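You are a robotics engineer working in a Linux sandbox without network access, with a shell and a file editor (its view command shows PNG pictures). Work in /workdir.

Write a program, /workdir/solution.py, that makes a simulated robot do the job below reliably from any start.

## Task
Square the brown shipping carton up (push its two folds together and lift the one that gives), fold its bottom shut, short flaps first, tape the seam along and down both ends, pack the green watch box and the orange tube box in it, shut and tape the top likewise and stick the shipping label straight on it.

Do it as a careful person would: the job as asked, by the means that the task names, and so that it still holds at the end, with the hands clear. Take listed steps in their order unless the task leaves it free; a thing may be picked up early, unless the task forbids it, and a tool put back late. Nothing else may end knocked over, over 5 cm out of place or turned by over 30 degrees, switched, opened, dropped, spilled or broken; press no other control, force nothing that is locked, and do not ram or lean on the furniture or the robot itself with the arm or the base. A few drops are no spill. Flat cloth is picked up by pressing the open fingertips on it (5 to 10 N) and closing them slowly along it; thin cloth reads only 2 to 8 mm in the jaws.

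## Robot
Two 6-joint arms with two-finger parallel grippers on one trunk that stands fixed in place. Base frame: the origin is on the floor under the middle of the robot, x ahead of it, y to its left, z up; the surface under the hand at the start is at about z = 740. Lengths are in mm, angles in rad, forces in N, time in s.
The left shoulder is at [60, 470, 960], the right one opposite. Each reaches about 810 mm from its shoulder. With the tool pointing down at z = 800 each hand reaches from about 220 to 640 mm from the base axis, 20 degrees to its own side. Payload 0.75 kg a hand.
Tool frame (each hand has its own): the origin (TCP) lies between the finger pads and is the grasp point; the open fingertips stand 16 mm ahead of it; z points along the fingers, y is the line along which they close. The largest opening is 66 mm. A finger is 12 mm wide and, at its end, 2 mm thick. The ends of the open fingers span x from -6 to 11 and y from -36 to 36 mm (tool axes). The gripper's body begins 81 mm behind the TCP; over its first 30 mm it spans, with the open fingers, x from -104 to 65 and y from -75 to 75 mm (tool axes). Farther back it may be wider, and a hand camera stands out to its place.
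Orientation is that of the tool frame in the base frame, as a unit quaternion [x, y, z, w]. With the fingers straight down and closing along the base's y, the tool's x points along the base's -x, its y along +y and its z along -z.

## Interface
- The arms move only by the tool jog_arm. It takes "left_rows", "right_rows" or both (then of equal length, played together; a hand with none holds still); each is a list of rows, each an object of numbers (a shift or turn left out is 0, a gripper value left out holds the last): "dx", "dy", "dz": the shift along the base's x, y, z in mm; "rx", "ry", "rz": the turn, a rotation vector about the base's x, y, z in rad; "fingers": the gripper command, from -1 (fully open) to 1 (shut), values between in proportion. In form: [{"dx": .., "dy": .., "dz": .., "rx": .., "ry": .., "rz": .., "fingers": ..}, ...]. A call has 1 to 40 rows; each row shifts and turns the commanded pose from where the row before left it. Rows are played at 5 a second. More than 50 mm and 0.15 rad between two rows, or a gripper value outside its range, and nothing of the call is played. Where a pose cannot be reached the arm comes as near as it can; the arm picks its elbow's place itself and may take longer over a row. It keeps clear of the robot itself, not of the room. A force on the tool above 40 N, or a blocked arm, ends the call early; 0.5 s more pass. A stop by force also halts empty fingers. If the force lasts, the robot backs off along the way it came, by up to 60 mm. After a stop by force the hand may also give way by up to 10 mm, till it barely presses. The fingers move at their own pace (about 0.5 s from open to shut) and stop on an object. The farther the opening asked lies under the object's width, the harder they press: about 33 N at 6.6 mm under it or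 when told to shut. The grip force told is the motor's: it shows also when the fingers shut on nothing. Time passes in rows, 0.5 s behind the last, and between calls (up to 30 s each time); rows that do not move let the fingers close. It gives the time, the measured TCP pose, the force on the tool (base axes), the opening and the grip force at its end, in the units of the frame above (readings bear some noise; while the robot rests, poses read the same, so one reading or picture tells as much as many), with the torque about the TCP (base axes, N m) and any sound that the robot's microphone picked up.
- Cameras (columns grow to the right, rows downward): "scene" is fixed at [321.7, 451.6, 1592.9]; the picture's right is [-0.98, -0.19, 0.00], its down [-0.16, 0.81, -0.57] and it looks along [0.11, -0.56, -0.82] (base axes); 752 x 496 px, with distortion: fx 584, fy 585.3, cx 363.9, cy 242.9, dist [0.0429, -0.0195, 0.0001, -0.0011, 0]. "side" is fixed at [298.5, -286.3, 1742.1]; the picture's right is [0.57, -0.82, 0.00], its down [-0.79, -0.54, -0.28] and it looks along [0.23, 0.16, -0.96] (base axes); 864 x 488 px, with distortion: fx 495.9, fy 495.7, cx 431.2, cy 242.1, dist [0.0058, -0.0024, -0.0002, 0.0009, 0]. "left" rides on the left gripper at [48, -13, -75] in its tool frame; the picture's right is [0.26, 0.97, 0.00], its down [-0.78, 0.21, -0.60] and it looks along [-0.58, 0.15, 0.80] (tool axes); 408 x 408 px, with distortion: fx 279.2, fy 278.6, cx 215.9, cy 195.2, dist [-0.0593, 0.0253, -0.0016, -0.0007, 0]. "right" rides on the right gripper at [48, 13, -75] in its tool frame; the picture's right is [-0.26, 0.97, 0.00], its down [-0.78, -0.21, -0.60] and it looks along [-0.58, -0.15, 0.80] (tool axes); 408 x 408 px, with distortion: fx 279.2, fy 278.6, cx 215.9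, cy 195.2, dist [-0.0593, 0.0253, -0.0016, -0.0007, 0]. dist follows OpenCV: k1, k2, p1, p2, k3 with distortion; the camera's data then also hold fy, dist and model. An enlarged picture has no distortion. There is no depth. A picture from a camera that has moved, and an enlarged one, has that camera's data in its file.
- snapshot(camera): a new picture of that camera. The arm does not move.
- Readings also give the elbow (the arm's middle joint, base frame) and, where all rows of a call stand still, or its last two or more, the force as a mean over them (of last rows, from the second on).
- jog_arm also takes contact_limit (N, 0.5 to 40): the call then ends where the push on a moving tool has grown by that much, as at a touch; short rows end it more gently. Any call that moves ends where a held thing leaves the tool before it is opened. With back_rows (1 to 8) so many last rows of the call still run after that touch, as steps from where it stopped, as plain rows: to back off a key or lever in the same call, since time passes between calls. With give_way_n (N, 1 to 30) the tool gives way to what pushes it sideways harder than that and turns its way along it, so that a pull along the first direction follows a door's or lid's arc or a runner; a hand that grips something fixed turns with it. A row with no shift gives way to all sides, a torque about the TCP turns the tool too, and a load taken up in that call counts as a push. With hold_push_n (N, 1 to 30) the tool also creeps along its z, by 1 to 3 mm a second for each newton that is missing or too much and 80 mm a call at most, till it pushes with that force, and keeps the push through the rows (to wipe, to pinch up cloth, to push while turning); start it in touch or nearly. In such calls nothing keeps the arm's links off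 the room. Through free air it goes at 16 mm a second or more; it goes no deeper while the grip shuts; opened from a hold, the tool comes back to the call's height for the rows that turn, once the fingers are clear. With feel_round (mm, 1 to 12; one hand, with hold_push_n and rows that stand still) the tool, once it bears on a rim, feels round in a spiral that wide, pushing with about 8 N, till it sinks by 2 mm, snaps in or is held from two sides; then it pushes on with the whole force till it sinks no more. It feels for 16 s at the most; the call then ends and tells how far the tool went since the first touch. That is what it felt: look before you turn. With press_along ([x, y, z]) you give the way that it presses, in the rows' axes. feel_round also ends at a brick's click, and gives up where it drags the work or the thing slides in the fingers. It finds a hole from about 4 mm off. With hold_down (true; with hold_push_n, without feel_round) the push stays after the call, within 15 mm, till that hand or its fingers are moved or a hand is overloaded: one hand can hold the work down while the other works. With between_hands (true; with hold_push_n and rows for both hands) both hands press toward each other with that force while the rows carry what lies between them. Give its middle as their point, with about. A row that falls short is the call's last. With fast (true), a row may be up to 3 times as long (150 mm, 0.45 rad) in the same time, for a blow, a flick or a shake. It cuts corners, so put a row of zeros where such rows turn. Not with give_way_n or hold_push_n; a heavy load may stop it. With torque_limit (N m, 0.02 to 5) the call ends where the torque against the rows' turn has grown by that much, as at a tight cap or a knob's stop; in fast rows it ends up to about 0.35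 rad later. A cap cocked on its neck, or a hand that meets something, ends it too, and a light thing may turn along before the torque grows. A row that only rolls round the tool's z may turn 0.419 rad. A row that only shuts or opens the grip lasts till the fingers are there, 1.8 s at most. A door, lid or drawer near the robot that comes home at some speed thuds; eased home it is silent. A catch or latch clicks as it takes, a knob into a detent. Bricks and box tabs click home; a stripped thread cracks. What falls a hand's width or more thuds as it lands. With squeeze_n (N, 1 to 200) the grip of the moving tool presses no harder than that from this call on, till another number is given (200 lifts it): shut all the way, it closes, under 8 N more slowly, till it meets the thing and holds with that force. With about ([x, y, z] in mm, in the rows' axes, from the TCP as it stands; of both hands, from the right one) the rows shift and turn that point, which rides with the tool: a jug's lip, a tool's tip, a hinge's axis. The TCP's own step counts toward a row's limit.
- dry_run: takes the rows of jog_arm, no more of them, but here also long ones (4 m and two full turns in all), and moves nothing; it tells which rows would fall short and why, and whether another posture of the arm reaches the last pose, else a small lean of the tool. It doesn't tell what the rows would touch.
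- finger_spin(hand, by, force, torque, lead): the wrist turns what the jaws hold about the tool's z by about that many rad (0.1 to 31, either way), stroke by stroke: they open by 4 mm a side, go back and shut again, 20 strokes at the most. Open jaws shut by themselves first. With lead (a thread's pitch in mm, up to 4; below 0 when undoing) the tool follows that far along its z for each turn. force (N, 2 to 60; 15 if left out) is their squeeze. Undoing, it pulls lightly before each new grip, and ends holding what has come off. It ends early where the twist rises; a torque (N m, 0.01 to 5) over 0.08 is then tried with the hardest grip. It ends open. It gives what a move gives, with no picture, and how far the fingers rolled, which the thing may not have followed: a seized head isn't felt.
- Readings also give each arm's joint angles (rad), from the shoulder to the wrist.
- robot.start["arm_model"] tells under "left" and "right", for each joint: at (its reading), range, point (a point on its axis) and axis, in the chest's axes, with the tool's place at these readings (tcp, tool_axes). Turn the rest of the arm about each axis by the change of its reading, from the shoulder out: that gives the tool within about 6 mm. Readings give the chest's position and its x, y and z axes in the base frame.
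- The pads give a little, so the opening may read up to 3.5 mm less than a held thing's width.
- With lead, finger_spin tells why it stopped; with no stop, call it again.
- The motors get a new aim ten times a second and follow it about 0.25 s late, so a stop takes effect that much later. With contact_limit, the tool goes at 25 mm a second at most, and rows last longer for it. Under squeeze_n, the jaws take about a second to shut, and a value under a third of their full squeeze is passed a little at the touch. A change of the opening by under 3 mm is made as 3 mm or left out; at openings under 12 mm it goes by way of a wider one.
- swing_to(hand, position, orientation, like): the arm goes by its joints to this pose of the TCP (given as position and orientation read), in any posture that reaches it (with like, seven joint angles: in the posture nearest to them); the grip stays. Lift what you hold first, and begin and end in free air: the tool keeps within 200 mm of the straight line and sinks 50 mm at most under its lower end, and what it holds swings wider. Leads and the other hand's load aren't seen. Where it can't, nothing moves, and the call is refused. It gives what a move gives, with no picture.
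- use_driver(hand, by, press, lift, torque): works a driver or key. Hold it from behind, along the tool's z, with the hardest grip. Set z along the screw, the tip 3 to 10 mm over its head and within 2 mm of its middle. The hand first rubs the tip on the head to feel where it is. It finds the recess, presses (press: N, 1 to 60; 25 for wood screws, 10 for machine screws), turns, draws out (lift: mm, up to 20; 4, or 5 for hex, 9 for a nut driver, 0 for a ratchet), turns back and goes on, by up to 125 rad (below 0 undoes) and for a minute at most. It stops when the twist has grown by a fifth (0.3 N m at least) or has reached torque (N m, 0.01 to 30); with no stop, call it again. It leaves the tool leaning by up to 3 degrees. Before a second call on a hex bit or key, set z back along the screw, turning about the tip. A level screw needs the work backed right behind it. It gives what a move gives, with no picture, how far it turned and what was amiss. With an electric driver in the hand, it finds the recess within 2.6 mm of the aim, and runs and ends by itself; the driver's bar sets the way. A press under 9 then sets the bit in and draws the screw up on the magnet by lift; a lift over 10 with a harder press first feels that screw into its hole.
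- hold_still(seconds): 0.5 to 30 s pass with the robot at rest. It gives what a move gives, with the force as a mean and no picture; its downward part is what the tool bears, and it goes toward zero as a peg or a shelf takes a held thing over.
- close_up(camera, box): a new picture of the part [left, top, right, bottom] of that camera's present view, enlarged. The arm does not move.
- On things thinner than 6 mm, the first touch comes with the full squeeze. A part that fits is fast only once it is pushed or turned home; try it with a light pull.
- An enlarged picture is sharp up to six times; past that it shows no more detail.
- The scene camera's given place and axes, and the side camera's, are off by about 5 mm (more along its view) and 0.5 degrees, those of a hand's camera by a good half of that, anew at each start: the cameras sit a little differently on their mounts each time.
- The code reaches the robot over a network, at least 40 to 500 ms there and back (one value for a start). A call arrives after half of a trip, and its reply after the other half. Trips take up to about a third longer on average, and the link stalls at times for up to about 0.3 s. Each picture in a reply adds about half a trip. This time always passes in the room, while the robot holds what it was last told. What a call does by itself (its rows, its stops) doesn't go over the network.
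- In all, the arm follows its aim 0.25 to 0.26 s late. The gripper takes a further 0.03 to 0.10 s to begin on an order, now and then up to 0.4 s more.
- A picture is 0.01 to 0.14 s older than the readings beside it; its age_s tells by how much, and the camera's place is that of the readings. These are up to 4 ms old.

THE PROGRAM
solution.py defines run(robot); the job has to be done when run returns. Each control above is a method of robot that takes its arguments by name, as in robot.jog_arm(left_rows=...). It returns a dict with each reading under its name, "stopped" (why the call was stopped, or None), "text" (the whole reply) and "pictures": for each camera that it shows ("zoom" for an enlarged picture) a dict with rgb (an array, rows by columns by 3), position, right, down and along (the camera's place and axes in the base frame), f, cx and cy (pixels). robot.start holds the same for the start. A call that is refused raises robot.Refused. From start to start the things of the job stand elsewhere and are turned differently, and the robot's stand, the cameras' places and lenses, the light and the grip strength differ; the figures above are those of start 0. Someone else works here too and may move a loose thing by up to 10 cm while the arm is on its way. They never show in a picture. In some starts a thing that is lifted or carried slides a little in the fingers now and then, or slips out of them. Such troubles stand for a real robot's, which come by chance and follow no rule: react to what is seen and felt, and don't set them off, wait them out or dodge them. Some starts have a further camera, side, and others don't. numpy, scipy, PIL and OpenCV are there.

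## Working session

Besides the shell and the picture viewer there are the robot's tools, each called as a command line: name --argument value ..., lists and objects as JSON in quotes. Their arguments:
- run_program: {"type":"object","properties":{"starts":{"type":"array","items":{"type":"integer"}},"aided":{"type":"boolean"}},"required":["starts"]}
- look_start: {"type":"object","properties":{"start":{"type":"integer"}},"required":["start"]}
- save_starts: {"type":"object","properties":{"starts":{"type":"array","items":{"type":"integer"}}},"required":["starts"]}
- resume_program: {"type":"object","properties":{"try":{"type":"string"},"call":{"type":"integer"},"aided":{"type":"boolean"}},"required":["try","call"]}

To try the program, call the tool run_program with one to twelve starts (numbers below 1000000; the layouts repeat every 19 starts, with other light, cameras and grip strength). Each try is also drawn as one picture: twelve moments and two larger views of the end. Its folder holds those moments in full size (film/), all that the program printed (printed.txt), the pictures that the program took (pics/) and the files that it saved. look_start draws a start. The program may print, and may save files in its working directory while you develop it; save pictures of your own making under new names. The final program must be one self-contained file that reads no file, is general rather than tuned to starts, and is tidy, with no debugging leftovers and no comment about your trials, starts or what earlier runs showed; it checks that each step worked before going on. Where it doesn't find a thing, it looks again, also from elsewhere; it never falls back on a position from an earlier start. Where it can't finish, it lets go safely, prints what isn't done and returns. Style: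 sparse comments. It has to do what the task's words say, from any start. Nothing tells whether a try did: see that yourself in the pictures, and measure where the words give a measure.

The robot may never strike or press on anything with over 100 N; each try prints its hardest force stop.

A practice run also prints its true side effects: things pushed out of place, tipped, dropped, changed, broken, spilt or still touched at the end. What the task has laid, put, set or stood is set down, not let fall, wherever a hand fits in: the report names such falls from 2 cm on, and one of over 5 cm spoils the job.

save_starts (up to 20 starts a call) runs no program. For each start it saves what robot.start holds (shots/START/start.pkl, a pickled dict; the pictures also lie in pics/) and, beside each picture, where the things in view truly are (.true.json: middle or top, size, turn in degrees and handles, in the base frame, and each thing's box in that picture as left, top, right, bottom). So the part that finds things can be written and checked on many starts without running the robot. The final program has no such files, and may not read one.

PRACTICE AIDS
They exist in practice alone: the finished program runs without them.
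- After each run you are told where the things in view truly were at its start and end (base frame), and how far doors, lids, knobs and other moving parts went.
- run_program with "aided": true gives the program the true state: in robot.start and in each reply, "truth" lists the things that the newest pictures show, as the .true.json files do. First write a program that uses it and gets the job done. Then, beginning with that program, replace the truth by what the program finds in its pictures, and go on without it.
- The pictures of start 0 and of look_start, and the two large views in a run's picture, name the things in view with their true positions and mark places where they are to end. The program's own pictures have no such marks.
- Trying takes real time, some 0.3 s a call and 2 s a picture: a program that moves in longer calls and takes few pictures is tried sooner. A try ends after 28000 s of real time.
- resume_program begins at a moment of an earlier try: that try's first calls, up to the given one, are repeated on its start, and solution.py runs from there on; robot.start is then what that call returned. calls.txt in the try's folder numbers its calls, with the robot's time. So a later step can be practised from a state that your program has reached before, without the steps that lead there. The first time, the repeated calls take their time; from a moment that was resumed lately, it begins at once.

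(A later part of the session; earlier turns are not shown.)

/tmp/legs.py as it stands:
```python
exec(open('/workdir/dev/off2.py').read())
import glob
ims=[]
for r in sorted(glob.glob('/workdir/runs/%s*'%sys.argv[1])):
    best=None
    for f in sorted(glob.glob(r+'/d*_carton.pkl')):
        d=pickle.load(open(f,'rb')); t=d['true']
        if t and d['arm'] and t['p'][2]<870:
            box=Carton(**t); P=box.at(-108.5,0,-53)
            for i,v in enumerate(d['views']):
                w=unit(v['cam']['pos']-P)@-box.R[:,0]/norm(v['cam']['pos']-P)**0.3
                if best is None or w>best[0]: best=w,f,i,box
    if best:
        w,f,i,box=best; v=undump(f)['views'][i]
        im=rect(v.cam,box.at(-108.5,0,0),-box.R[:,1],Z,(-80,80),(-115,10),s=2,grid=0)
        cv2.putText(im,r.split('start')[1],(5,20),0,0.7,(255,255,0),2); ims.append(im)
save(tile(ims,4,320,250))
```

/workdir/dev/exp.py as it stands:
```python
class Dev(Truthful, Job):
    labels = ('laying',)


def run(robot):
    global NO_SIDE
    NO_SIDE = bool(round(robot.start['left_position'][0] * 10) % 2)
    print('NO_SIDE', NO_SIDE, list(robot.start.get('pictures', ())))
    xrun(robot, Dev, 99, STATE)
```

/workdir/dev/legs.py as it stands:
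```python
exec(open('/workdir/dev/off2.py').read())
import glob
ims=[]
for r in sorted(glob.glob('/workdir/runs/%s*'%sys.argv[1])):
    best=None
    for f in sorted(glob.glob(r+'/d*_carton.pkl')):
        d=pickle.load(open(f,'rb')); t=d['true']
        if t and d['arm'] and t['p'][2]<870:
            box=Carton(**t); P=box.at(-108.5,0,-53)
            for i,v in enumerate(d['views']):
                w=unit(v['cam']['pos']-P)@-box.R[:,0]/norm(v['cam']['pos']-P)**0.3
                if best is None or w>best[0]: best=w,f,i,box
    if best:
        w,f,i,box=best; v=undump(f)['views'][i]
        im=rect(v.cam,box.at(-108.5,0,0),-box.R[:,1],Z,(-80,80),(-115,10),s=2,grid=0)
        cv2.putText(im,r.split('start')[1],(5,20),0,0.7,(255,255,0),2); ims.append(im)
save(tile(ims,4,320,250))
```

run_program --starts '[95,96,98,102,103,104,105,106]' --aided true

```text
start 95: the program ran to its end; ended at 1184 s after 718 calls; force stops 0; side effects: none; picture: runs/095_start95/film.png
truly, at the start (base frame, mm): brown shipping carton middle [430.0, -148.0, 742.0], turned -90.0 degrees; green watch box middle [455.0, 100.0, 770.0], turned -77.0 degrees; brown shipping carton inside top [383.0, -148.0, 818.0], turned -90.0 degrees; orange tube box middle [483.0, 223.0, 768.0], turned 162.0 degrees; shipping label middle [604.0, 140.0, 815.0], turned -90.0 degrees; order board middle [420.0, 170.0, 744.0], turned -90.0 degrees; brown shipping carton left bottom flap middle [343.0, -118.0, 748.0], turned to 0.0 degrees (shut 90.0, open 0.0); brown shipping carton front bottom flap middle [339.0, -148.0, 742.0], turned to 0.0 degrees (shut 90.0, open 0.0); brown shipping carton left wall middle [430.0, -118.0, 748.0], turned to 2.0 degrees (shut 90.0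, open 0.0); label feeder middle [630.0, 140.0, 777.0], turned -90.0 degrees; brown shipping carton back bottom flap middle [340.0, -298.0, 751.0], turned to 0.0 degrees (shut 90.0, open 0.0); brown shipping carton left top flap middle [517.0, -117.0, 748.0], turned to 0.0 degrees (shut 90.0, open 0.0); brown shipping carton back wall middle [431.0, -298.0, 751.0], turned to 178.0 degrees (shut 90.0, open 0.0); brown shipping carton front top flap middle [522.0, -147.0, 742.0], turned to 0.0 degrees (shut 90.0, open 0.0); brown shipping carton right bottom flap middle [344.0, -328.0, 744.0], turned to -0.0 degrees (shut 90.0, open 0.0); brown shipping carton right wall middle [431.0, -328.0, 744.0], turned to 2.0 degrees (shut 90.0, open 0.0)
truly, at the end (base frame, mm): brown shipping carton middle [396.0, -23.0, 795.0], turned 1.0 degrees; green watch box middle [399.0, -120.0, 764.0], turned -89.0 degrees; brown shipping carton inside top [397.0, -100.0, 748.0], turned 1.0 degrees; orange tube box middle [402.0, -108.0, 804.0], turned 91.0 degrees; shipping label middle [393.0, -65.0, 850.0], turned -89.0 degrees; order board middle [420.0, 170.0, 744.0], turned -90.0 degrees
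truly, parts that move: brown shipping carton left bottom flap turns from 90 (shut) to 0 (open) degrees: 0 at the start, -0.3 to 167.8 on the way, 89.7 at the end; brown shipping carton front bottom flap turns from 90 (shut) to 0 (open) degrees: 0 at the start, -5.1 to 90.4 on the way, 90 at the end; brown shipping carton left wall turns from 90 (shut) to 0 (open) degrees: 2 at the start, 2 to 135 on the way, 90.5 at the end; brown shipping carton back bottom flap turns from 90 (shut) to 0 (open) degrees: 0 at the start, -90.5 to 90.4 on the way, 90 at the end; brown shipping carton left top flap turns from 90 (shut) to 0 (open) degrees: 0 at the start, 0 to 168.2 on the way, 91.9 at the end; brown shipping carton back wall turns from 90 (shut) to 0 (open) degrees: 178 at the start, 45 to 178 on the way, 89.5 at the end; brown shipping carton front top flap turns from 90 (shut) to 0 (open) degrees: 0 at the start, -69.6 to 90.5 on the way, 90.4 at the end; brown shipping carton right bottom flap turns from 90 (shut) to 0 (open) degrees: -0 at the start, -0.1 to 165.3 on the way, 89.7 at the end

start 96: the program ran to its end; ended at 1121 s after 667 calls; force stops 0; side effects: none; picture: runs/095_start96/film.png
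truly, at the start (base frame, mm): brown shipping carton middle [387.0, -117.0, 742.0], turned -115.0 degrees; green watch box middle [409.0, 146.0, 770.0], turned 73.0 degrees; brown shipping carton inside top [344.0, -98.0, 818.0], turned -115.0 degrees; orange tube box middle [402.0, 275.0, 768.0], turned 111.0 degrees; shipping label middle [526.0, 94.0, 815.0], turned -68.0 degrees; brown shipping carton left bottom flap middle [320.0, -53.0, 748.0], turned to 0.0 degrees (shut 90.0, open 0.0); brown shipping carton front bottom flap middle [304.0, -79.0, 742.0], turned to 0.0 degrees (shut 90.0, open 0.0); brown shipping carton left wall middle [400.0, -90.0, 748.0], turned to 2.0 degrees (shut 90.0, open 0.0); brown shipping carton back bottom flap middle [241.0, -215.0, 751.0], turned to 0.0 degrees (shut 90.0, open 0.0); brown shipping carton back wall middle [324.0, -253.0, 751.0], turned to 178.0 degrees (shut 90.0, open 0.0); order board middle [319.0, 205.0, 744.0], turned -93.0 degrees; brown shipping carton right bottom flap middle [232.0, -244.0, 744.0], turned to -0.0 degrees (shut 90.0, open 0.0); brown shipping carton right wall middle [312.0, -281.0, 744.0], turned to 2.0 degrees (shut 90.0, open 0.0); brown shipping carton left top flap middle [479.0, -127.0, 748.0], turned to 0.0 degrees (shut 90.0, open 0.0); brown shipping carton front top flap middle [470.0, -156.0, 742.0], turned to 0.0 degrees (shut 90.0, open 0.0); brown shipping carton back top flap middle [407.0, -292.0, 751.0], turned to 0.0 degrees (shut 90.0, open 0.0)
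truly, at the end (base frame, mm): brown shipping carton middle [370.0, -20.0, 795.0], turned -1.0 degrees; green watch box middle [373.0, -115.0, 768.0], turned 105.0 degrees; brown shipping carton inside top [369.0, -97.0, 748.0], turned -1.0 degrees; orange tube box middle [375.0, -108.0, 808.0], turned 89.0 degrees; shipping label middle [369.0, -59.0, 850.0], turned -90.0 degrees; brown shipping carton back top flap middle [371.0, -136.0, 848.0], turned to 90.2 degrees (shut 90.0, open 0.0); brown shipping carton left top flap middle [301.0, -96.0, 844.0], turned to 90.5 degrees (shut 90.0, open 0.0); brown shipping carton back wall middle [370.0, -174.0, 795.0], turned to 90.9 degrees (shut 90.0, open 0.0); order board middle [319.0, 205.0, 744.0], turned -93.0 degrees; brown shipping carton front top flap middle [370.0, -59.0, 848.0], turned to 90.4 degrees (shut 90.0, open 0.0); brown shipping carton left wall middle [263.0, -96.0, 795.0], turned to 89.1 degrees (shut 90.0, open 0.0); brown shipping carton right top flap middle [439.0, -99.0, 844.0], turned to 90.3 degrees (shut 90.0, open 0.0); brown shipping carton back bottom flap middle [371.0, -136.0, 742.0], turned to 90.0 degrees (shut 90.0, open 0.0); brown shipping carton left bottom flap middle [301.0, -96.0, 745.0], turned to 89.7 degrees (shut 90.0, open 0.0); red tape gun middle [383.0, -523.0, 769.0], turned 4.0 degrees; brown shipping carton right wall middle [477.0, -99.0, 795.0], turned to 89.1 degrees (shut 90.0, open 0.0)
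truly, parts that move: brown shipping carton left bottom flap turns from 90 (shut) to 0 (open) degrees: 0 at the start, 0 to 164.2 on the way, 89.7 at the end; brown shipping carton front bottom flap turns from 90 (shut) to 0 (open) degrees: 0 at the start, -5.9 to 90.4 on the way, 90 at the end; brown shipping carton left wall turns from 90 (shut) to 0 (open) degrees: 2 at the start, 2 to 135 on the way, 89.1 at the end; brown shipping carton back bottom flap turns from 90 (shut) to 0 (open) degrees: 0 at the start, -87.6 to 90.3 on the way, 90 at the end; brown shipping carton back wall turns from 90 (shut) to 0 (open) degrees: 178 at the start, 45 to 178 on the way, 90.9 at the end; brown shipping carton right bottom flap turns from 90 (shut) to 0 (open) degrees: -0 at the start, -0 to 164.3 on the way, 89.7 at the end; brown shipping carton right wall turns from 90 (shut) to 0 (open) degrees: 2 at the start, 2 to 135 on the way, 89.1 at the end; brown shipping carton left top flap turns from 90 (shut) to 0 (open) degrees: 0 at the start, 0 to 167.3 on the way, 90.5 at the end

start 98: the program ran to its end; ended at 1367 s after 785 calls; force stops 0; side effects: none; picture: runs/095_start98/film.png
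truly, at the start (base frame, mm): brown shipping carton middle [448.0, -181.0, 742.0], turned -62.0 degrees; green watch box middle [355.0, 156.0, 770.0], turned 29.0 degrees; brown shipping carton inside top [406.0, -203.0, 818.0], turned -62.0 degrees; orange tube box middle [484.0, 79.0, 768.0], turned -121.0 degrees; shipping label middle [621.0, 72.0, 815.0], turned -90.0 degrees; order board middle [425.0, 120.0, 744.0], turned -106.0 degrees; brown shipping carton left bottom flap middle [357.0, -195.0, 748.0], turned to 0.0 degrees (shut 90.0, open 0.0); brown shipping carton front bottom flap middle [367.0, -223.0, 742.0], turned to 0.0 degrees (shut 90.0, open 0.0); brown shipping carton left wall middle [434.0, -154.0, 748.0], turned to 2.0 degrees (shut 90.0, open 0.0); brown shipping carton back bottom flap middle [437.0, -356.0, 751.0], turned to 0.0 degrees (shut 90.0, open 0.0); brown shipping carton back wall middle [518.0, -313.0, 751.0], turned to 178.0 degrees (shut 90.0, open 0.0); brown shipping carton left top flap middle [511.0, -113.0, 748.0], turned to 0.0 degrees (shut 90.0, open 0.0); brown shipping carton front top flap middle [529.0, -138.0, 742.0], turned to 0.0 degrees (shut 90.0, open 0.0); label feeder middle [647.0, 72.0, 777.0], turned -90.0 degrees; brown shipping carton back top flap middle [599.0, -271.0, 751.0], turned to 0.0 degrees (shut 90.0, open 0.0)
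truly, at the end (base frame, mm): brown shipping carton middle [397.0, -25.0, 795.0], turned 0.0 degrees; green watch box middle [398.0, -118.0, 764.0], turned 90.0 degrees; brown shipping carton inside top [397.0, -102.0, 748.0], turned 0.0 degrees; orange tube box middle [396.0, -106.0, 804.0], turned 91.0 degrees; shipping label middle [394.0, -65.0, 850.0], turned -90.0 degrees; brown shipping carton back top flap middle [396.0, -141.0, 848.0], turned to 90.2 degrees (shut 90.0, open 0.0); brown shipping carton left top flap middle [328.0, -103.0, 844.0], turned to 90.8 degrees (shut 90.0, open 0.0); brown shipping carton back wall middle [397.0, -179.0, 795.0], turned to 89.6 degrees (shut 90.0, open 0.0); brown shipping carton left wall middle [290.0, -103.0, 795.0], turned to 90.4 degrees (shut 90.0, open 0.0); brown shipping carton front top flap middle [397.0, -63.0, 848.0], turned to 90.4 degrees (shut 90.0, open 0.0); brown shipping carton right top flap middle [465.0, -101.0, 843.0], turned to 91.1 degrees (shut 90.0, open 0.0); brown shipping carton left bottom flap middle [328.0, -103.0, 745.0], turned to 89.7 degrees (shut 90.0, open 0.0); brown shipping carton back bottom flap middle [396.0, -141.0, 742.0], turned to 90.0 degrees (shut 90.0, open 0.0); order board middle [426.0, 120.0, 744.0], turned -106.0 degrees
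truly, parts that move: brown shipping carton left bottom flap turns from 90 (shut) to 0 (open) degrees: 0 at the start, 0 to 167.4 on the way, 89.7 at the end; brown shipping carton front bottom flap turns from 90 (shut) to 0 (open) degrees: 0 at the start, -3.9 to 90.4 on the way, 90 at the end; brown shipping carton left wall turns from 90 (shut) to 0 (open) degrees: 2 at the start, 2 to 135 on the way, 90.4 at the end; brown shipping carton back bottom flap turns from 90 (shut) to 0 (open) degrees: 0 at the start, -56 to 90.5 on the way, 90 at the end; brown shipping carton back wall turns from 90 (shut) to 0 (open) degrees: 178 at the start, 45 to 178 on the way, 89.6 at the end; brown shipping carton left top flap turns from 90 (shut) to 0 (open) degrees: 0 at the start, 0 to 166.7 on the way, 90.8 at the end; brown shipping carton front top flap turns from 90 (shut) to 0 (open) degrees: 0 at the start, -70.8 to 90.4 on the way, 90.4 at the end; brown shipping carton back top flap turns from 90 (shut) to 0 (open) degrees: 0 at the start, -71.1 to 90.4 on the way, 90.2 at the end

start 102: the program ran to its end; ended at 1138 s after 701 calls; force stops 0; side effects: none; picture: runs/095_start102/film.png
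truly, at the start (base frame, mm): brown shipping carton middle [421.0, -81.0, 742.0], turned -68.0 degrees; green watch box middle [308.0, 314.0, 770.0], turned 12.0 degrees; brown shipping carton inside top [377.0, -99.0, 818.0], turned -68.0 degrees; orange tube box middle [452.0, 242.0, 768.0], turned 82.0 degrees; shipping label middle [563.0, 163.0, 815.0], turned -91.0 degrees; brown shipping carton left bottom flap middle [328.0, -86.0, 748.0], turned to 0.0 degrees (shut 90.0, open 0.0); brown shipping carton left wall middle [409.0, -53.0, 748.0], turned to 2.0 degrees (shut 90.0, open 0.0); brown shipping carton front bottom flap middle [336.0, -115.0, 742.0], turned to 0.0 degrees (shut 90.0, open 0.0); order board middle [357.0, 230.0, 744.0], turned -97.0 degrees; brown shipping carton left top flap middle [491.0, -21.0, 748.0], turned to 0.0 degrees (shut 90.0, open 0.0); brown shipping carton front top flap middle [505.0, -47.0, 742.0], turned to 0.0 degrees (shut 90.0, open 0.0); brown shipping carton back bottom flap middle [391.0, -254.0, 751.0], turned to 0.0 degrees (shut 90.0, open 0.0); brown shipping carton back wall middle [476.0, -221.0, 751.0], turned to 178.0 degrees (shut 90.0, open 0.0); label feeder middle [589.0, 163.0, 777.0], turned -91.0 degrees; brown shipping carton back top flap middle [561.0, -187.0, 751.0], turned to 0.0 degrees (shut 90.0, open 0.0); green shorts middle [664.0, 414.0, 773.0], its own corners (two of the hem, then the upper outer ends) [[654.0, 368.0, 741.0], [784.0, 377.0, 741.0], [783.0, 482.0, 746.0], [634.0, 507.0, 742.0]], the middle of its top edge [740.0, 434.0, 741.0], 18% lying open
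truly, at the end (base frame, mm): brown shipping carton middle [369.0, -21.0, 795.0], turned 0.0 degrees; green watch box middle [371.0, -115.0, 764.0], turned 89.0 degrees; brown shipping carton inside top [369.0, -98.0, 748.0], turned 0.0 degrees; orange tube box middle [368.0, -106.0, 804.0], turned 91.0 degrees; shipping label middle [368.0, -62.0, 850.0], turned -91.0 degrees; order board middle [357.0, 230.0, 744.0], turned -97.0 degrees
truly, parts that move: brown shipping carton left bottom flap turns from 90 (shut) to 0 (open) degrees: 0 at the start, 0 to 163.5 on the way, 89.7 at the end; brown shipping carton left wall turns from 90 (shut) to 0 (open) degrees: 2 at the start, 2 to 135 on the way, 89.3 at the end; brown shipping carton front bottom flap turns from 90 (shut) to 0 (open) degrees: 0 at the start, -4.9 to 90.5 on the way, 90 at the end; brown shipping carton left top flap turns from 90 (shut) to 0 (open) degrees: 0 at the start, 0 to 166.8 on the way, 90 at the end; brown shipping carton front top flap turns from 90 (shut) to 0 (open) degrees: 0 at the start, -67.4 to 90.4 on the way, 90.3 at the end; brown shipping carton back bottom flap turns from 90 (shut) to 0 (open) degrees: 0 at the start, -88.5 to 90.5 on the way, 90 at the end; brown shipping carton back wall turns from 90 (shut) to 0 (open) degrees: 178 at the start, 45 to 178 on the way, 90.7 at the end; brown shipping carton back top flap turns from 90 (shut) to 0 (open) degrees: 0 at the start, -73.4 to 90.4 on the way, 90.2 at the end

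start 103: the program ran to its end; ended at 1688 s after 1036 calls; force stops 0; side effects: none; picture: runs/095_start103/film.png
truly, at the start (base frame, mm): brown shipping carton middle [408.0, -348.0, 742.0], turned 68.0 degrees; green watch box middle [324.0, 153.0, 770.0], turned -9.0 degrees; brown shipping carton inside top [452.0, -366.0, 818.0], turned 68.0 degrees; orange tube box middle [456.0, 17.0, 768.0], turned -176.0 degrees; shipping label middle [566.0, 10.0, 815.0], turned -83.0 degrees; brown shipping carton left top flap middle [316.0, -344.0, 748.0], turned to 0.0 degrees (shut 90.0, open 0.0); brown shipping carton left wall middle [397.0, -376.0, 748.0], turned to 2.0 degrees (shut 90.0, open 0.0); brown shipping carton front top flap middle [323.0, -315.0, 742.0], turned to 0.0 degrees (shut 90.0, open 0.0); brown shipping carton back top flap middle [378.0, -175.0, 751.0], turned to 0.0 degrees (shut 90.0, open 0.0); brown shipping carton back wall middle [463.0, -209.0, 751.0], turned to 178.0 degrees (shut 90.0, open 0.0); brown shipping carton left bottom flap middle [478.0, -408.0, 748.0], turned to 0.0 degrees (shut 90.0, open 0.0); brown shipping carton front bottom flap middle [493.0, -382.0, 742.0], turned to 0.0 degrees (shut 90.0, open 0.0); order board middle [377.0, 75.0, 744.0], turned -92.0 degrees; brown shipping carton right top flap middle [393.0, -149.0, 744.0], turned to -0.0 degrees (shut 90.0, open 0.0); brown shipping carton back bottom flap middle [548.0, -242.0, 751.0], turned to 0.0 degrees (shut 90.0, open 0.0); label feeder middle [591.0, 13.0, 777.0], turned -83.0 degrees
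truly, at the end (base frame, mm): brown shipping carton middle [362.0, -61.0, 795.0], turned 0.0 degrees; green watch box middle [359.0, -158.0, 767.0], turned 106.0 degrees; brown shipping carton inside top [363.0, -138.0, 748.0], turned 0.0 degrees; orange tube box middle [359.0, -151.0, 807.0], turned 89.0 degrees; shipping label middle [362.0, -102.0, 850.0], turned -89.0 degrees; brown shipping carton back top flap middle [367.0, -177.0, 848.0], turned to 90.3 degrees (shut 90.0, open 0.0); brown shipping carton back wall middle [367.0, -215.0, 795.0], turned to 91.5 degrees (shut 90.0, open 0.0); brown shipping carton left top flap middle [296.0, -138.0, 844.0], turned to 90.8 degrees (shut 90.0, open 0.0); brown shipping carton right top flap middle [433.0, -138.0, 842.0], turned to 93.4 degrees (shut 90.0, open 0.0); brown shipping carton front top flap middle [362.0, -99.0, 848.0], turned to 90.4 degrees (shut 90.0, open 0.0); brown shipping carton left wall middle [258.0, -139.0, 795.0], turned to 88.5 degrees (shut 90.0, open 0.0); brown shipping carton back bottom flap middle [367.0, -177.0, 742.0], turned to 90.0 degrees (shut 90.0, open 0.0); brown shipping carton right wall middle [471.0, -137.0, 795.0], turned to 88.5 degrees (shut 90.0, open 0.0); brown shipping carton left bottom flap middle [296.0, -138.0, 745.0], turned to 89.7 degrees (shut 90.0, open 0.0); brown shipping carton front bottom flap middle [362.0, -99.0, 742.0], turned to 90.0 degrees (shut 90.0, open 0.0); red tape gun middle [462.0, -634.0, 769.0], turned 2.0 degrees
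truly, parts that move: brown shipping carton left top flap turns from 90 (shut) to 0 (open) degrees: 0 at the start, 0 to 163.3 on the way, 90.8 at the end; brown shipping carton left wall turns from 90 (shut) to 0 (open) degrees: 2 at the start, 2 to 135 on the way, 88.5 at the end; brown shipping carton front top flap turns from 90 (shut) to 0 (open) degrees: 0 at the start, -68.5 to 90.4 on the way, 90.4 at the end; brown shipping carton back top flap turns from 90 (shut) to 0 (open) degrees: 0 at the start, -73 to 90.5 on the way, 90.3 at the end; brown shipping carton back wall turns from 90 (shut) to 0 (open) degrees: 178 at the start, 45 to 178 on the way, 91.5 at the end; brown shipping carton left bottom flap turns from 90 (shut) to 0 (open) degrees: 0 at the start, 0 to 165.2 on the way, 89.7 at the end; brown shipping carton front bottom flap turns from 90 (shut) to 0 (open) degrees: 0 at the start, -5.2 to 90.4 on the way, 90 at the end; brown shipping carton right top flap turns from 90 (shut) to 0 (open) degrees: -0 at the start, -0 to 163.9 on the way, 93.4 at the end

start 104: the program ran to its end; ended at 1174 s after 716 calls; force stops 0; side effects: none; picture: runs/095_start104/film.png
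truly, at the start (base frame, mm): brown shipping carton middle [399.0, -127.0, 742.0], turned -52.0 degrees; green watch box middle [382.0, 108.0, 770.0], turned 179.0 degrees; brown shipping carton inside top [362.0, -156.0, 818.0], turned -52.0 degrees; orange tube box middle [473.0, 160.0, 768.0], turned -76.0 degrees; shipping label middle [566.0, 126.0, 815.0], turned -82.0 degrees; brown shipping carton front bottom flap middle [327.0, -183.0, 742.0], turned to 0.0 degrees (shut 90.0, open 0.0); brown shipping carton left bottom flap middle [312.0, -156.0, 748.0], turned to 0.0 degrees (shut 90.0, open 0.0); brown shipping carton back bottom flap middle [418.0, -301.0, 751.0], turned to 0.0 degrees (shut 90.0, open 0.0); brown shipping carton left wall middle [381.0, -103.0, 748.0], turned to 2.0 degrees (shut 90.0, open 0.0); brown shipping carton back wall middle [491.0, -246.0, 751.0], turned to 178.0 degrees (shut 90.0, open 0.0); order board middle [381.0, 152.0, 744.0], turned -88.0 degrees; brown shipping carton right bottom flap middle [440.0, -323.0, 744.0], turned to -0.0 degrees (shut 90.0, open 0.0); brown shipping carton right wall middle [509.0, -270.0, 744.0], turned to 2.0 degrees (shut 90.0, open 0.0); brown shipping carton left top flap middle [450.0, -50.0, 748.0], turned to 0.0 degrees (shut 90.0, open 0.0); brown shipping carton front top flap middle [472.0, -71.0, 742.0], turned to 0.0 degrees (shut 90.0, open 0.0); brown shipping carton back top flap middle [563.0, -190.0, 751.0], turned to 0.0 degrees (shut 90.0, open 0.0)
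truly, at the end (base frame, mm): brown shipping carton middle [374.0, -27.0, 795.0], turned 1.0 degrees; green watch box middle [378.0, -117.0, 764.0], turned 92.0 degrees; brown shipping carton inside top [375.0, -103.0, 748.0], turned 1.0 degrees; orange tube box middle [377.0, -114.0, 804.0], turned -90.0 degrees; shipping label middle [372.0, -66.0, 850.0], turned -88.0 degrees; brown shipping carton back top flap middle [377.0, -142.0, 848.0], turned to 90.3 degrees (shut 90.0, open 0.0); brown shipping carton back wall middle [378.0, -180.0, 795.0], turned to 90.7 degrees (shut 90.0, open 0.0); brown shipping carton left top flap middle [307.0, -104.0, 844.0], turned to 90.5 degrees (shut 90.0, open 0.0); red tape gun middle [458.0, -487.0, 769.0], turned 4.0 degrees; brown shipping carton right top flap middle [444.0, -103.0, 844.0], turned to 90.7 degrees (shut 90.0, open 0.0); brown shipping carton left wall middle [269.0, -105.0, 795.0], turned to 89.3 degrees (shut 90.0, open 0.0); brown shipping carton front top flap middle [374.0, -65.0, 848.0], turned to 89.8 degrees (shut 90.0, open 0.0); order board middle [381.0, 152.0, 744.0], turned -88.0 degrees; brown shipping carton back bottom flap middle [377.0, -142.0, 742.0], turned to 90.0 degrees (shut 90.0, open 0.0); brown shipping carton left bottom flap middle [307.0, -104.0, 745.0], turned to 89.7 degrees (shut 90.0, open 0.0); brown shipping carton right wall middle [483.0, -102.0, 795.0], turned to 89.3 degrees (shut 90.0, open 0.0)
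truly, parts that move: brown shipping carton front bottom flap turns from 90 (shut) to 0 (open) degrees: 0 at the start, -5.8 to 90 on the way, 90 at the end; brown shipping carton left bottom flap turns from 90 (shut) to 0 (open) degrees: 0 at the start, 0 to 167.6 on the way, 89.7 at the end; brown shipping carton back bottom flap turns from 90 (shut) to 0 (open) degrees: 0 at the start, -88.4 to 90.7 on the way, 90 at the end; brown shipping carton left wall turns from 90 (shut) to 0 (open) degrees: 2 at the start, 2 to 135 on the way, 89.3 at the end; brown shipping carton back wall turns from 90 (shut) to 0 (open) degrees: 178 at the start, 45 to 178 on the way, 90.7 at the end; brown shipping carton right bottom flap turns from 90 (shut) to 0 (open) degrees: -0 at the start, -0 to 166.9 on the way, 89.7 at the end; brown shipping carton right wall turns from 90 (shut) to 0 (open) degrees: 2 at the start, 2 to 135 on the way, 89.3 at the end; brown shipping carton left top flap turns from 90 (shut) to 0 (open) degrees: 0 at the start, 0 to 167.8 on the way, 90.5 at the end

start 105: the program ran to its end; ended at 1297 s after 727 calls; force stops 0; side effects: none; picture: runs/095_start105/film.png
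truly, at the start (base frame, mm): brown shipping carton middle [384.0, -96.0, 742.0], turned -85.0 degrees; green watch box middle [329.0, 306.0, 770.0], turned -102.0 degrees; brown shipping carton inside top [338.0, -100.0, 818.0], turned -85.0 degrees; orange tube box middle [430.0, 216.0, 768.0], turned -2.0 degrees; shipping label middle [558.0, 194.0, 815.0], turned -77.0 degrees; order board middle [374.0, 269.0, 744.0], turned -81.0 degrees; brown shipping carton left bottom flap middle [295.0, -74.0, 748.0], turned to 0.0 degrees (shut 90.0, open 0.0); label feeder middle [583.0, 200.0, 777.0], turned -77.0 degrees; brown shipping carton front bottom flap middle [293.0, -104.0, 742.0], turned to 0.0 degrees (shut 90.0, open 0.0); brown shipping carton left wall middle [382.0, -66.0, 748.0], turned to 2.0 degrees (shut 90.0, open 0.0); brown shipping carton back bottom flap middle [306.0, -254.0, 751.0], turned to 0.0 degrees (shut 90.0, open 0.0); brown shipping carton left top flap middle [469.0, -59.0, 748.0], turned to 0.0 degrees (shut 90.0, open 0.0); brown shipping carton back wall middle [397.0, -246.0, 751.0], turned to 178.0 degrees (shut 90.0, open 0.0); brown shipping carton front top flap middle [475.0, -89.0, 742.0], turned to 0.0 degrees (shut 90.0, open 0.0); brown shipping carton right bottom flap middle [313.0, -283.0, 744.0], turned to -0.0 degrees (shut 90.0, open 0.0); brown shipping carton right wall middle [400.0, -276.0, 744.0], turned to 2.0 degrees (shut 90.0, open 0.0)
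truly, at the end (base frame, mm): brown shipping carton middle [359.0, -25.0, 795.0], turned 0.0 degrees; green watch box middle [364.0, -114.0, 766.0], turned 90.0 degrees; brown shipping carton inside top [359.0, -102.0, 748.0], turned 0.0 degrees; orange tube box middle [361.0, -111.0, 806.0], turned 91.0 degrees; shipping label middle [359.0, -63.0, 850.0], turned -90.0 degrees; brown shipping carton back top flap middle [365.0, -141.0, 848.0], turned to 90.1 degrees (shut 90.0, open 0.0); brown shipping carton left top flap middle [293.0, -101.0, 844.0], turned to 90.0 degrees (shut 90.0, open 0.0); brown shipping carton back wall middle [365.0, -179.0, 795.0], turned to 92.0 degrees (shut 90.0, open 0.0); order board middle [374.0, 269.0, 744.0], turned -81.0 degrees; brown shipping carton front top flap middle [359.0, -63.0, 848.0], turned to 90.3 degrees (shut 90.0, open 0.0); brown shipping carton right top flap middle [431.0, -103.0, 844.0], turned to 90.0 degrees (shut 90.0, open 0.0); brown shipping carton left wall middle [255.0, -102.0, 795.0], turned to 88.0 degrees (shut 90.0, open 0.0); red tape gun middle [433.0, -419.0, 769.0], turned 3.0 degrees; brown shipping carton back bottom flap middle [365.0, -141.0, 742.0], turned to 90.0 degrees (shut 90.0, open 0.0); brown shipping carton left bottom flap middle [293.0, -101.0, 745.0], turned to 89.7 degrees (shut 90.0, open 0.0); brown shipping carton right wall middle [469.0, -102.0, 795.0], turned to 88.0 degrees (shut 90.0, open 0.0)
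truly, parts that move: brown shipping carton left bottom flap turns from 90 (shut) to 0 (open) degrees: 0 at the start, 0 to 165.7 on the way, 89.7 at the end; brown shipping carton front bottom flap turns from 90 (shut) to 0 (open) degrees: 0 at the start, -4.4 to 90.3 on the way, 90 at the end; brown shipping carton left wall turns from 90 (shut) to 0 (open) degrees: 2 at the start, 2 to 135 on the way, 88 at the end; brown shipping carton back bottom flap turns from 90 (shut) to 0 (open) degrees: 0 at the start, -90.6 to 90.4 on the way, 90 at the end; brown shipping carton left top flap turns from 90 (shut) to 0 (open) degrees: 0 at the start, 0 to 164.5 on the way, 90 at the end; brown shipping carton back wall turns from 90 (shut) to 0 (open) degrees: 178 at the start, 45 to 178 on the way, 92 at the end; brown shipping carton front top flap turns from 90 (shut) to 0 (open) degrees: 0 at the start, -69.8 to 90.3 on the way, 90.3 at the end; brown shipping carton right bottom flap turns from 90 (shut) to 0 (open) degrees: -0 at the start, -0 to 167.5 on the way, 89.7 at the end

start 106: the program ran to its end; ended at 1509 s after 795 calls; force stops 0; side effects: none; picture: runs/095_start106/film.png
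truly, at the start (base frame, mm): brown shipping carton middle [392.0, -130.0, 742.0], turned -81.0 degrees; green watch box middle [315.0, 183.0, 770.0], turned 113.0 degrees; brown shipping carton inside top [346.0, -137.0, 818.0], turned -81.0 degrees; orange tube box middle [426.0, 151.0, 768.0], turned -100.0 degrees; shipping label middle [511.0, 82.0, 815.0], turned -87.0 degrees; brown shipping carton back wall middle [415.0, -278.0, 751.0], turned to 178.0 degrees (shut 90.0, open 0.0); brown shipping carton back top flap middle [506.0, -264.0, 751.0], turned to 0.0 degrees (shut 90.0, open 0.0); brown shipping carton right wall middle [420.0, -308.0, 744.0], turned to 2.0 degrees (shut 90.0, open 0.0); brown shipping carton back bottom flap middle [325.0, -292.0, 751.0], turned to 0.0 degrees (shut 90.0, open 0.0); brown shipping carton right top flap middle [506.0, -294.0, 744.0], turned to -0.0 degrees (shut 90.0, open 0.0); brown shipping carton left wall middle [388.0, -100.0, 748.0], turned to 2.0 degrees (shut 90.0, open 0.0); brown shipping carton front top flap middle [482.0, -116.0, 742.0], turned to 0.0 degrees (shut 90.0, open 0.0); order board middle [346.0, 137.0, 744.0], turned -103.0 degrees; brown shipping carton front bottom flap middle [302.0, -144.0, 742.0], turned to 0.0 degrees (shut 90.0, open 0.0); brown shipping carton left top flap middle [474.0, -86.0, 748.0], turned to 0.0 degrees (shut 90.0, open 0.0); brown shipping carton left bottom flap middle [301.0, -114.0, 748.0], turned to 0.0 degrees (shut 90.0, open 0.0)
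truly, at the end (base frame, mm): brown shipping carton middle [365.0, -25.0, 795.0], turned -1.0 degrees; green watch box middle [365.0, -125.0, 764.0], turned -90.0 degrees; brown shipping carton inside top [364.0, -102.0, 748.0], turned -1.0 degrees; orange tube box middle [369.0, -112.0, 804.0], turned -90.0 degrees; shipping label middle [362.0, -66.0, 851.0], turned -91.0 degrees; brown shipping carton back top flap middle [366.0, -141.0, 848.0], turned to 90.2 degrees (shut 90.0, open 0.0); brown shipping carton back wall middle [366.0, -179.0, 795.0], turned to 91.1 degrees (shut 90.0, open 0.0); brown shipping carton left top flap middle [297.0, -101.0, 844.0], turned to 90.4 degrees (shut 90.0, open 0.0); red tape gun middle [375.0, -550.0, 769.0], turned 5.0 degrees; brown shipping carton right top flap middle [434.0, -103.0, 844.0], turned to 90.7 degrees (shut 90.0, open 0.0); brown shipping carton front top flap middle [365.0, -63.0, 848.0], turned to 90.4 degrees (shut 90.0, open 0.0); brown shipping carton left wall middle [259.0, -101.0, 795.0], turned to 88.9 degrees (shut 90.0, open 0.0); order board middle [346.0, 137.0, 744.0], turned -103.0 degrees; brown shipping carton back bottom flap middle [366.0, -141.0, 742.0], turned to 90.0 degrees (shut 90.0, open 0.0); brown shipping carton right wall middle [472.0, -103.0, 795.0], turned to 88.9 degrees (shut 90.0, open 0.0); brown shipping carton left bottom flap middle [297.0, -101.0, 745.0], turned to 89.7 degrees (shut 90.0, open 0.0)
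truly, parts that move: brown shipping carton back wall turns from 90 (shut) to 0 (open) degrees: 178 at the start, 45 to 178 on the way, 91.1 at the end; brown shipping carton back top flap turns from 90 (shut) to 0 (open) degrees: 0 at the start, -72.3 to 90.4 on the way, 90.2 at the end; brown shipping carton right wall turns from 90 (shut) to 0 (open) degrees: 2 at the start, 2 to 135 on the way, 88.9 at the end; brown shipping carton back bottom flap turns from 90 (shut) to 0 (open) degrees: 0 at the start, -70.4 to 90.6 on the way, 90 at the end; brown shipping carton right top flap turns from 90 (shut) to 0 (open) degrees: -0 at the start, -0 to 166.9 on the way, 90.7 at the end; brown shipping carton left wall turns from 90 (shut) to 0 (open) degrees: 2 at the start, 2 to 135 on the way, 88.9 at the end; brown shipping carton front top flap turns from 90 (shut) to 0 (open) degrees: 0 at the start, -65 to 90.4 on the way, 90.4 at the end; brown shipping carton front bottom flap turns from 90 (shut) to 0 (open) degrees: 0 at the start, -4 to 90.5 on the way, 90 at the end
```

```bash
cd /workdir; dev/lg "" "NO_SIDE|^== end|TROUBLE|GAVE|VISION|TAPE|askew|force on|thud|crack" | cut -c1-150
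```

```text
#### 095_start95
NO_SIDE True ['scene', 'right', 'left', 'side']
  TAPE (True,)
  TAPE (True,)
  planned ('askew', -0.813994826544884)
== end t=1184 calls 718 cpu 67
#### 095_start96
NO_SIDE True ['scene', 'right', 'left', 'side']
  TAPE (True,)
  TAPE (True,)
  planned ('askew', 0.0)
== end t=1121 calls 667 cpu 62
#### 095_start98
NO_SIDE True ['scene', 'right', 'left', 'side']
  VISION FAIL
  TAPE (True,)
TROUBLE a finger has landed on the green box
  VISION FAIL
  TAPE (True,)
  planned ('askew', 0.0)
== end t=1367 calls 785 cpu 69
#### 095_start102
NO_SIDE True ['scene', 'right', 'left', 'side']
  TAPE (True,)
  TAPE (True,)
  planned ('askew', 0.5426632176965893)
== end t=1138 calls 701 cpu 63
#### 095_start103
NO_SIDE False ['scene', 'right', 'left', 'side']
  TAPE (False,)
TROUBLE the tape does not run all along the seam
  TAPE (True,)
  TAPE (True,)
  planned ('askew', -0.813994826544884)
== end t=1688 calls 1036 cpu 124
#### 095_start104
NO_SIDE True ['scene', 'right', 'left', 'side']
  TAPE (True,)
  NOTE heard: thud / stopped in row 23 (right hand): the held thing left the tool; the commanded pose is now the measured one
TROUBLE something slipped out of the right hand
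  VISION FAIL
  TAPE (True,)
  planned ('askew', 1.8993212619380626)
== end t=1174 calls 716 cpu 70
#### 095_start105
NO_SIDE True ['scene', 'right', 'left', 'side']
  TAPE (True,)
  NOTE stopped in row 7 (right hand): the force on the tool changed by as much as was asked; the commanded pose now lies on the row's line, as far alo
  VISION FAIL
TROUBLE the long flaps do not stay apart
  TAPE (True,)
  NOTE stopped in row 7 (right hand): the force on the tool changed by as much as was asked; the commanded pose now lies on the row's line, as far alo
  planned ('askew', 0.813994826544884)
== end t=1297 calls 727 cpu 75
#### 095_start106
NO_SIDE False ['scene', 'right', 'left', 'side']
  TAPE (True,)
  TAPE (True,)
  planned ('askew', 0.3941500301982458)
== end t=1508 calls 795 cpu 81
```

```bash
cd /workdir; cp -r src src_095
python3 dev/legs.py 095; ls -la v/a.png; dev/lg 095_start98 "" | grep -B8 -A14 "finger has landed" | cut -c1-200
```

```text
-rw-r--r-- 1 agent agent 394904 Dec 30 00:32 v/a.png
fold -75   t=733 L [  0 123  19] [-1  0  7] R [   3 -120   18] [1 1 8] op 0.0 0.0 [401 -94 848] yaw -0 tilt 0 skew 0 [  0 -71   0 -71] [90 90 90 90]
creased    t=739 L [ -2  98 121] [ 1  0 -2] R [  1 -97 125] [-1  0 -2] op 0.0 0.0 [400 -94 848] yaw -0 tilt 0 skew 0 [  0 -34   0 -34] [90 90 90 90]
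  fit  views 2 clear 0.48 shown 1.9 err [ 0 -1  0] 0 skew -0 [ 0 -2  0  2]
seen       t=744 R [-105  -10  240] [-2 -3 -2] op 0.0 66.0 [400 -94 848] yaw -0 tilt 0 skew 0 [  0 -34   0 -34] [90 90 90 90]
== 7 pack the green box t=744 calls 404 cpu 40
  match green   [362 154]   28 views 1 clear 0.66 shown 0.7 like 0.98 err [ 9 -6] -1
  planned ('green', np.float64(6.3), ('left', array([-7.06,  0.  , 21.22]), array([-0.31, -0.  , -0.95]), array([400.34, -94.81,  -0.01])))
  match green   [355 158]   30 views 2 clear 0.57 shown 0.6 like 0.85 err [ 2 -2] 1
TROUBLE a finger has landed on the green box
trouble    t=760 L [-32 248 -41] [-5  4 22] op 66.0 66.0 [400 -94 848] yaw -0 tilt 0 skew 0 [  0 -34   0 -34] [90 90 90 90]
  fit  views 2 clear 0.45 shown 1.8 err [-1  0  0] -0 skew -0 [ 0  2  0 -2]
seen       t=770 R [-56 -71 308] [ 0 -1  0] op 66.0 66.0 [400 -94 848] yaw -0 tilt 0 skew 0 [  0 -34   0 -34] [90 90 90 90]
  match green   [359 156]   30 views 2 clear 0.60 shown 1.1 like 0.95 err [ 4 -3] 0
  planned ('green', 6.5, ('left', array([-7.06,  0.  , 21.22]), array([-0.31, -0.  , -0.95]), array([399.69, -94.06,  -0.01])))
  match green   [356 158]   29 views 2 clear 0.59 shown 0.6 like 0.92 err [ 0 -1] -1
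gripped    t=802 L [-48 246 -63] [ 3 -1  6] op 54.7 66.0 [400 -94 848] yaw -0 tilt 0 skew 0 [  0 -34   0 -34] [90 90 90 90]
       green [-45. 250. -78.] 29.445827606525047 0 orang [ 82. 178. -80.] -120.55417239347496 0 op 54.7 9.2
lifted     t=805 L [-51 248   6] [ 0  0 -4] op 54.7 66.0 [400 -94 848] yaw -0 tilt 0 skew 0 [  0 -34   0 -34] [90 90 90 90]
       green [-47. 253.  -9.] 29.445827606525047 1 orang [ 82. 178. -80.] -120.55417239347496 0 op 54.7 9.7
  choose right slide room 20.0 (0, -1) [ 0.34  0.15  1.95  0.71  1.   -0.14]
  fit? views 2 clear 0.49 shown 0.8 err [-1  1  0] -0 skew -0 [ 0  2  0 -2]
  fit  views 2 clear 0.37 shown 1.8 err [-1  1  0] 0 skew -0 [ 0 14  0 -6]
  VISION FAIL
```

View /workdir/v/a.png

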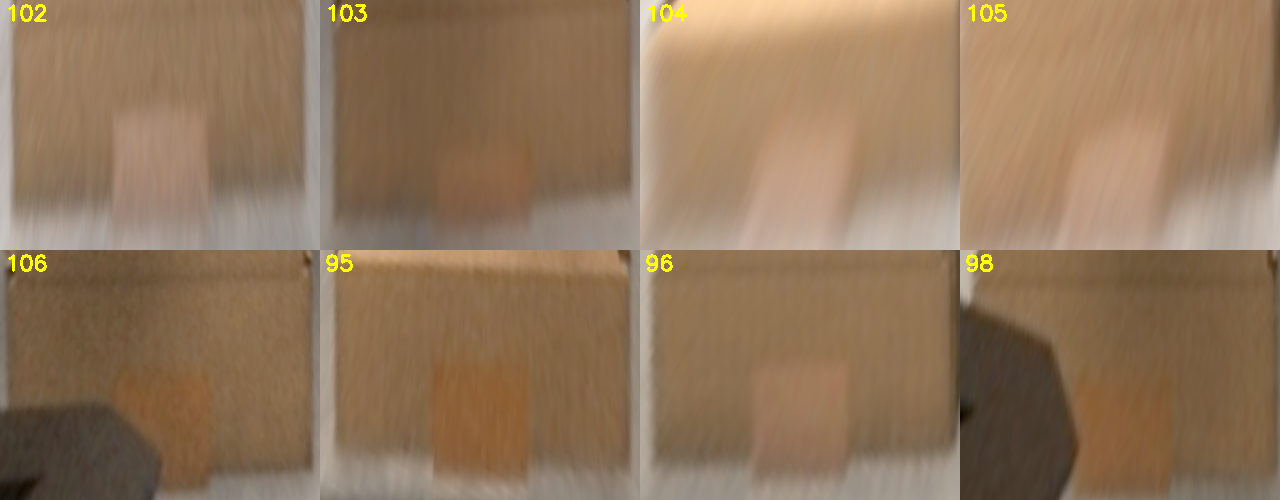

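```bash
cd /workdir && cat dev/final.py && cat dev/mk.sh && wc -l src/*.py
```

```text
#!/usr/bin/env python3
# builds the clean solution.py (hooks removed)
import glob,re,ast
s=''.join(open(f).read() for f in sorted(glob.glob('/workdir/src/*.py')))
H='note|chosen|planned|matched|fitted|taped'
s=re.sub(r'^ *self\.(%s)\(.*\n'%H,'',s,flags=re.M)
s=re.sub(r'\n    def (%s)\(self.*\n        pass\n'%H,'',s)
s=s.replace("\n    def adjust(self, pose, sights):\n        return adjust(self.rig, pose, sights)\n",'').replace('self.adjust(pose','adjust(rig, pose')
s=s.replace('def recover(self, why)','def recover(self)').replace('self.recover(why)','self.recover()').replace('Refused) as why:\n                self.rec','Refused):\n                self.rec')
ast.parse(s); open('/workdir/solution.py','w').write(s); print(len(s.split('\n')),'lines')
#!/bin/bash
# mk.sh [run-dir-prefix stage]   (embeds the checkpoint after that stage)
cd /workdir; cat src/[0-8]*.py dev/xlib.py dev/xjob.py > solution.py
python3 - "$@" >> solution.py <<'P'
import sys,glob,pickle,zlib
a=sys.argv[1:]
if len(a)>1:
    d=sorted(glob.glob('/workdir/runs/%s'%a[0]) or glob.glob('/workdir/runs/%s*'%a[0]))[-1]; b=open(d+'/ck%02d.pkl'%int(a[1]),'rb').read()
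    print('STATE =',repr(b)); s=pickle.loads(zlib.decompress(b)); sys.stderr.write('resume %s call %d after %s\n'%(d.split('/')[-1],s['n'],s['done'][-1]))
else: print('STATE = None')
P
cat dev/exp.py >> solution.py; python3 -m py_compile solution.py
   122 src/00_geometry.py
   324 src/10_motion.py
   136 src/20_body.py
    75 src/25_things.py
   269 src/28_sight.py
   153 src/30_flat.py
   110 src/50_hands.py
   196 src/55_survey.py
   327 src/60_square.py
   155 src/65_shut.py
   279 src/70_tape.py
   252 src/75_pack.py
   104 src/80_label.py
    65 src/85_job.py
    13 src/90_run.py
  2580 total
```

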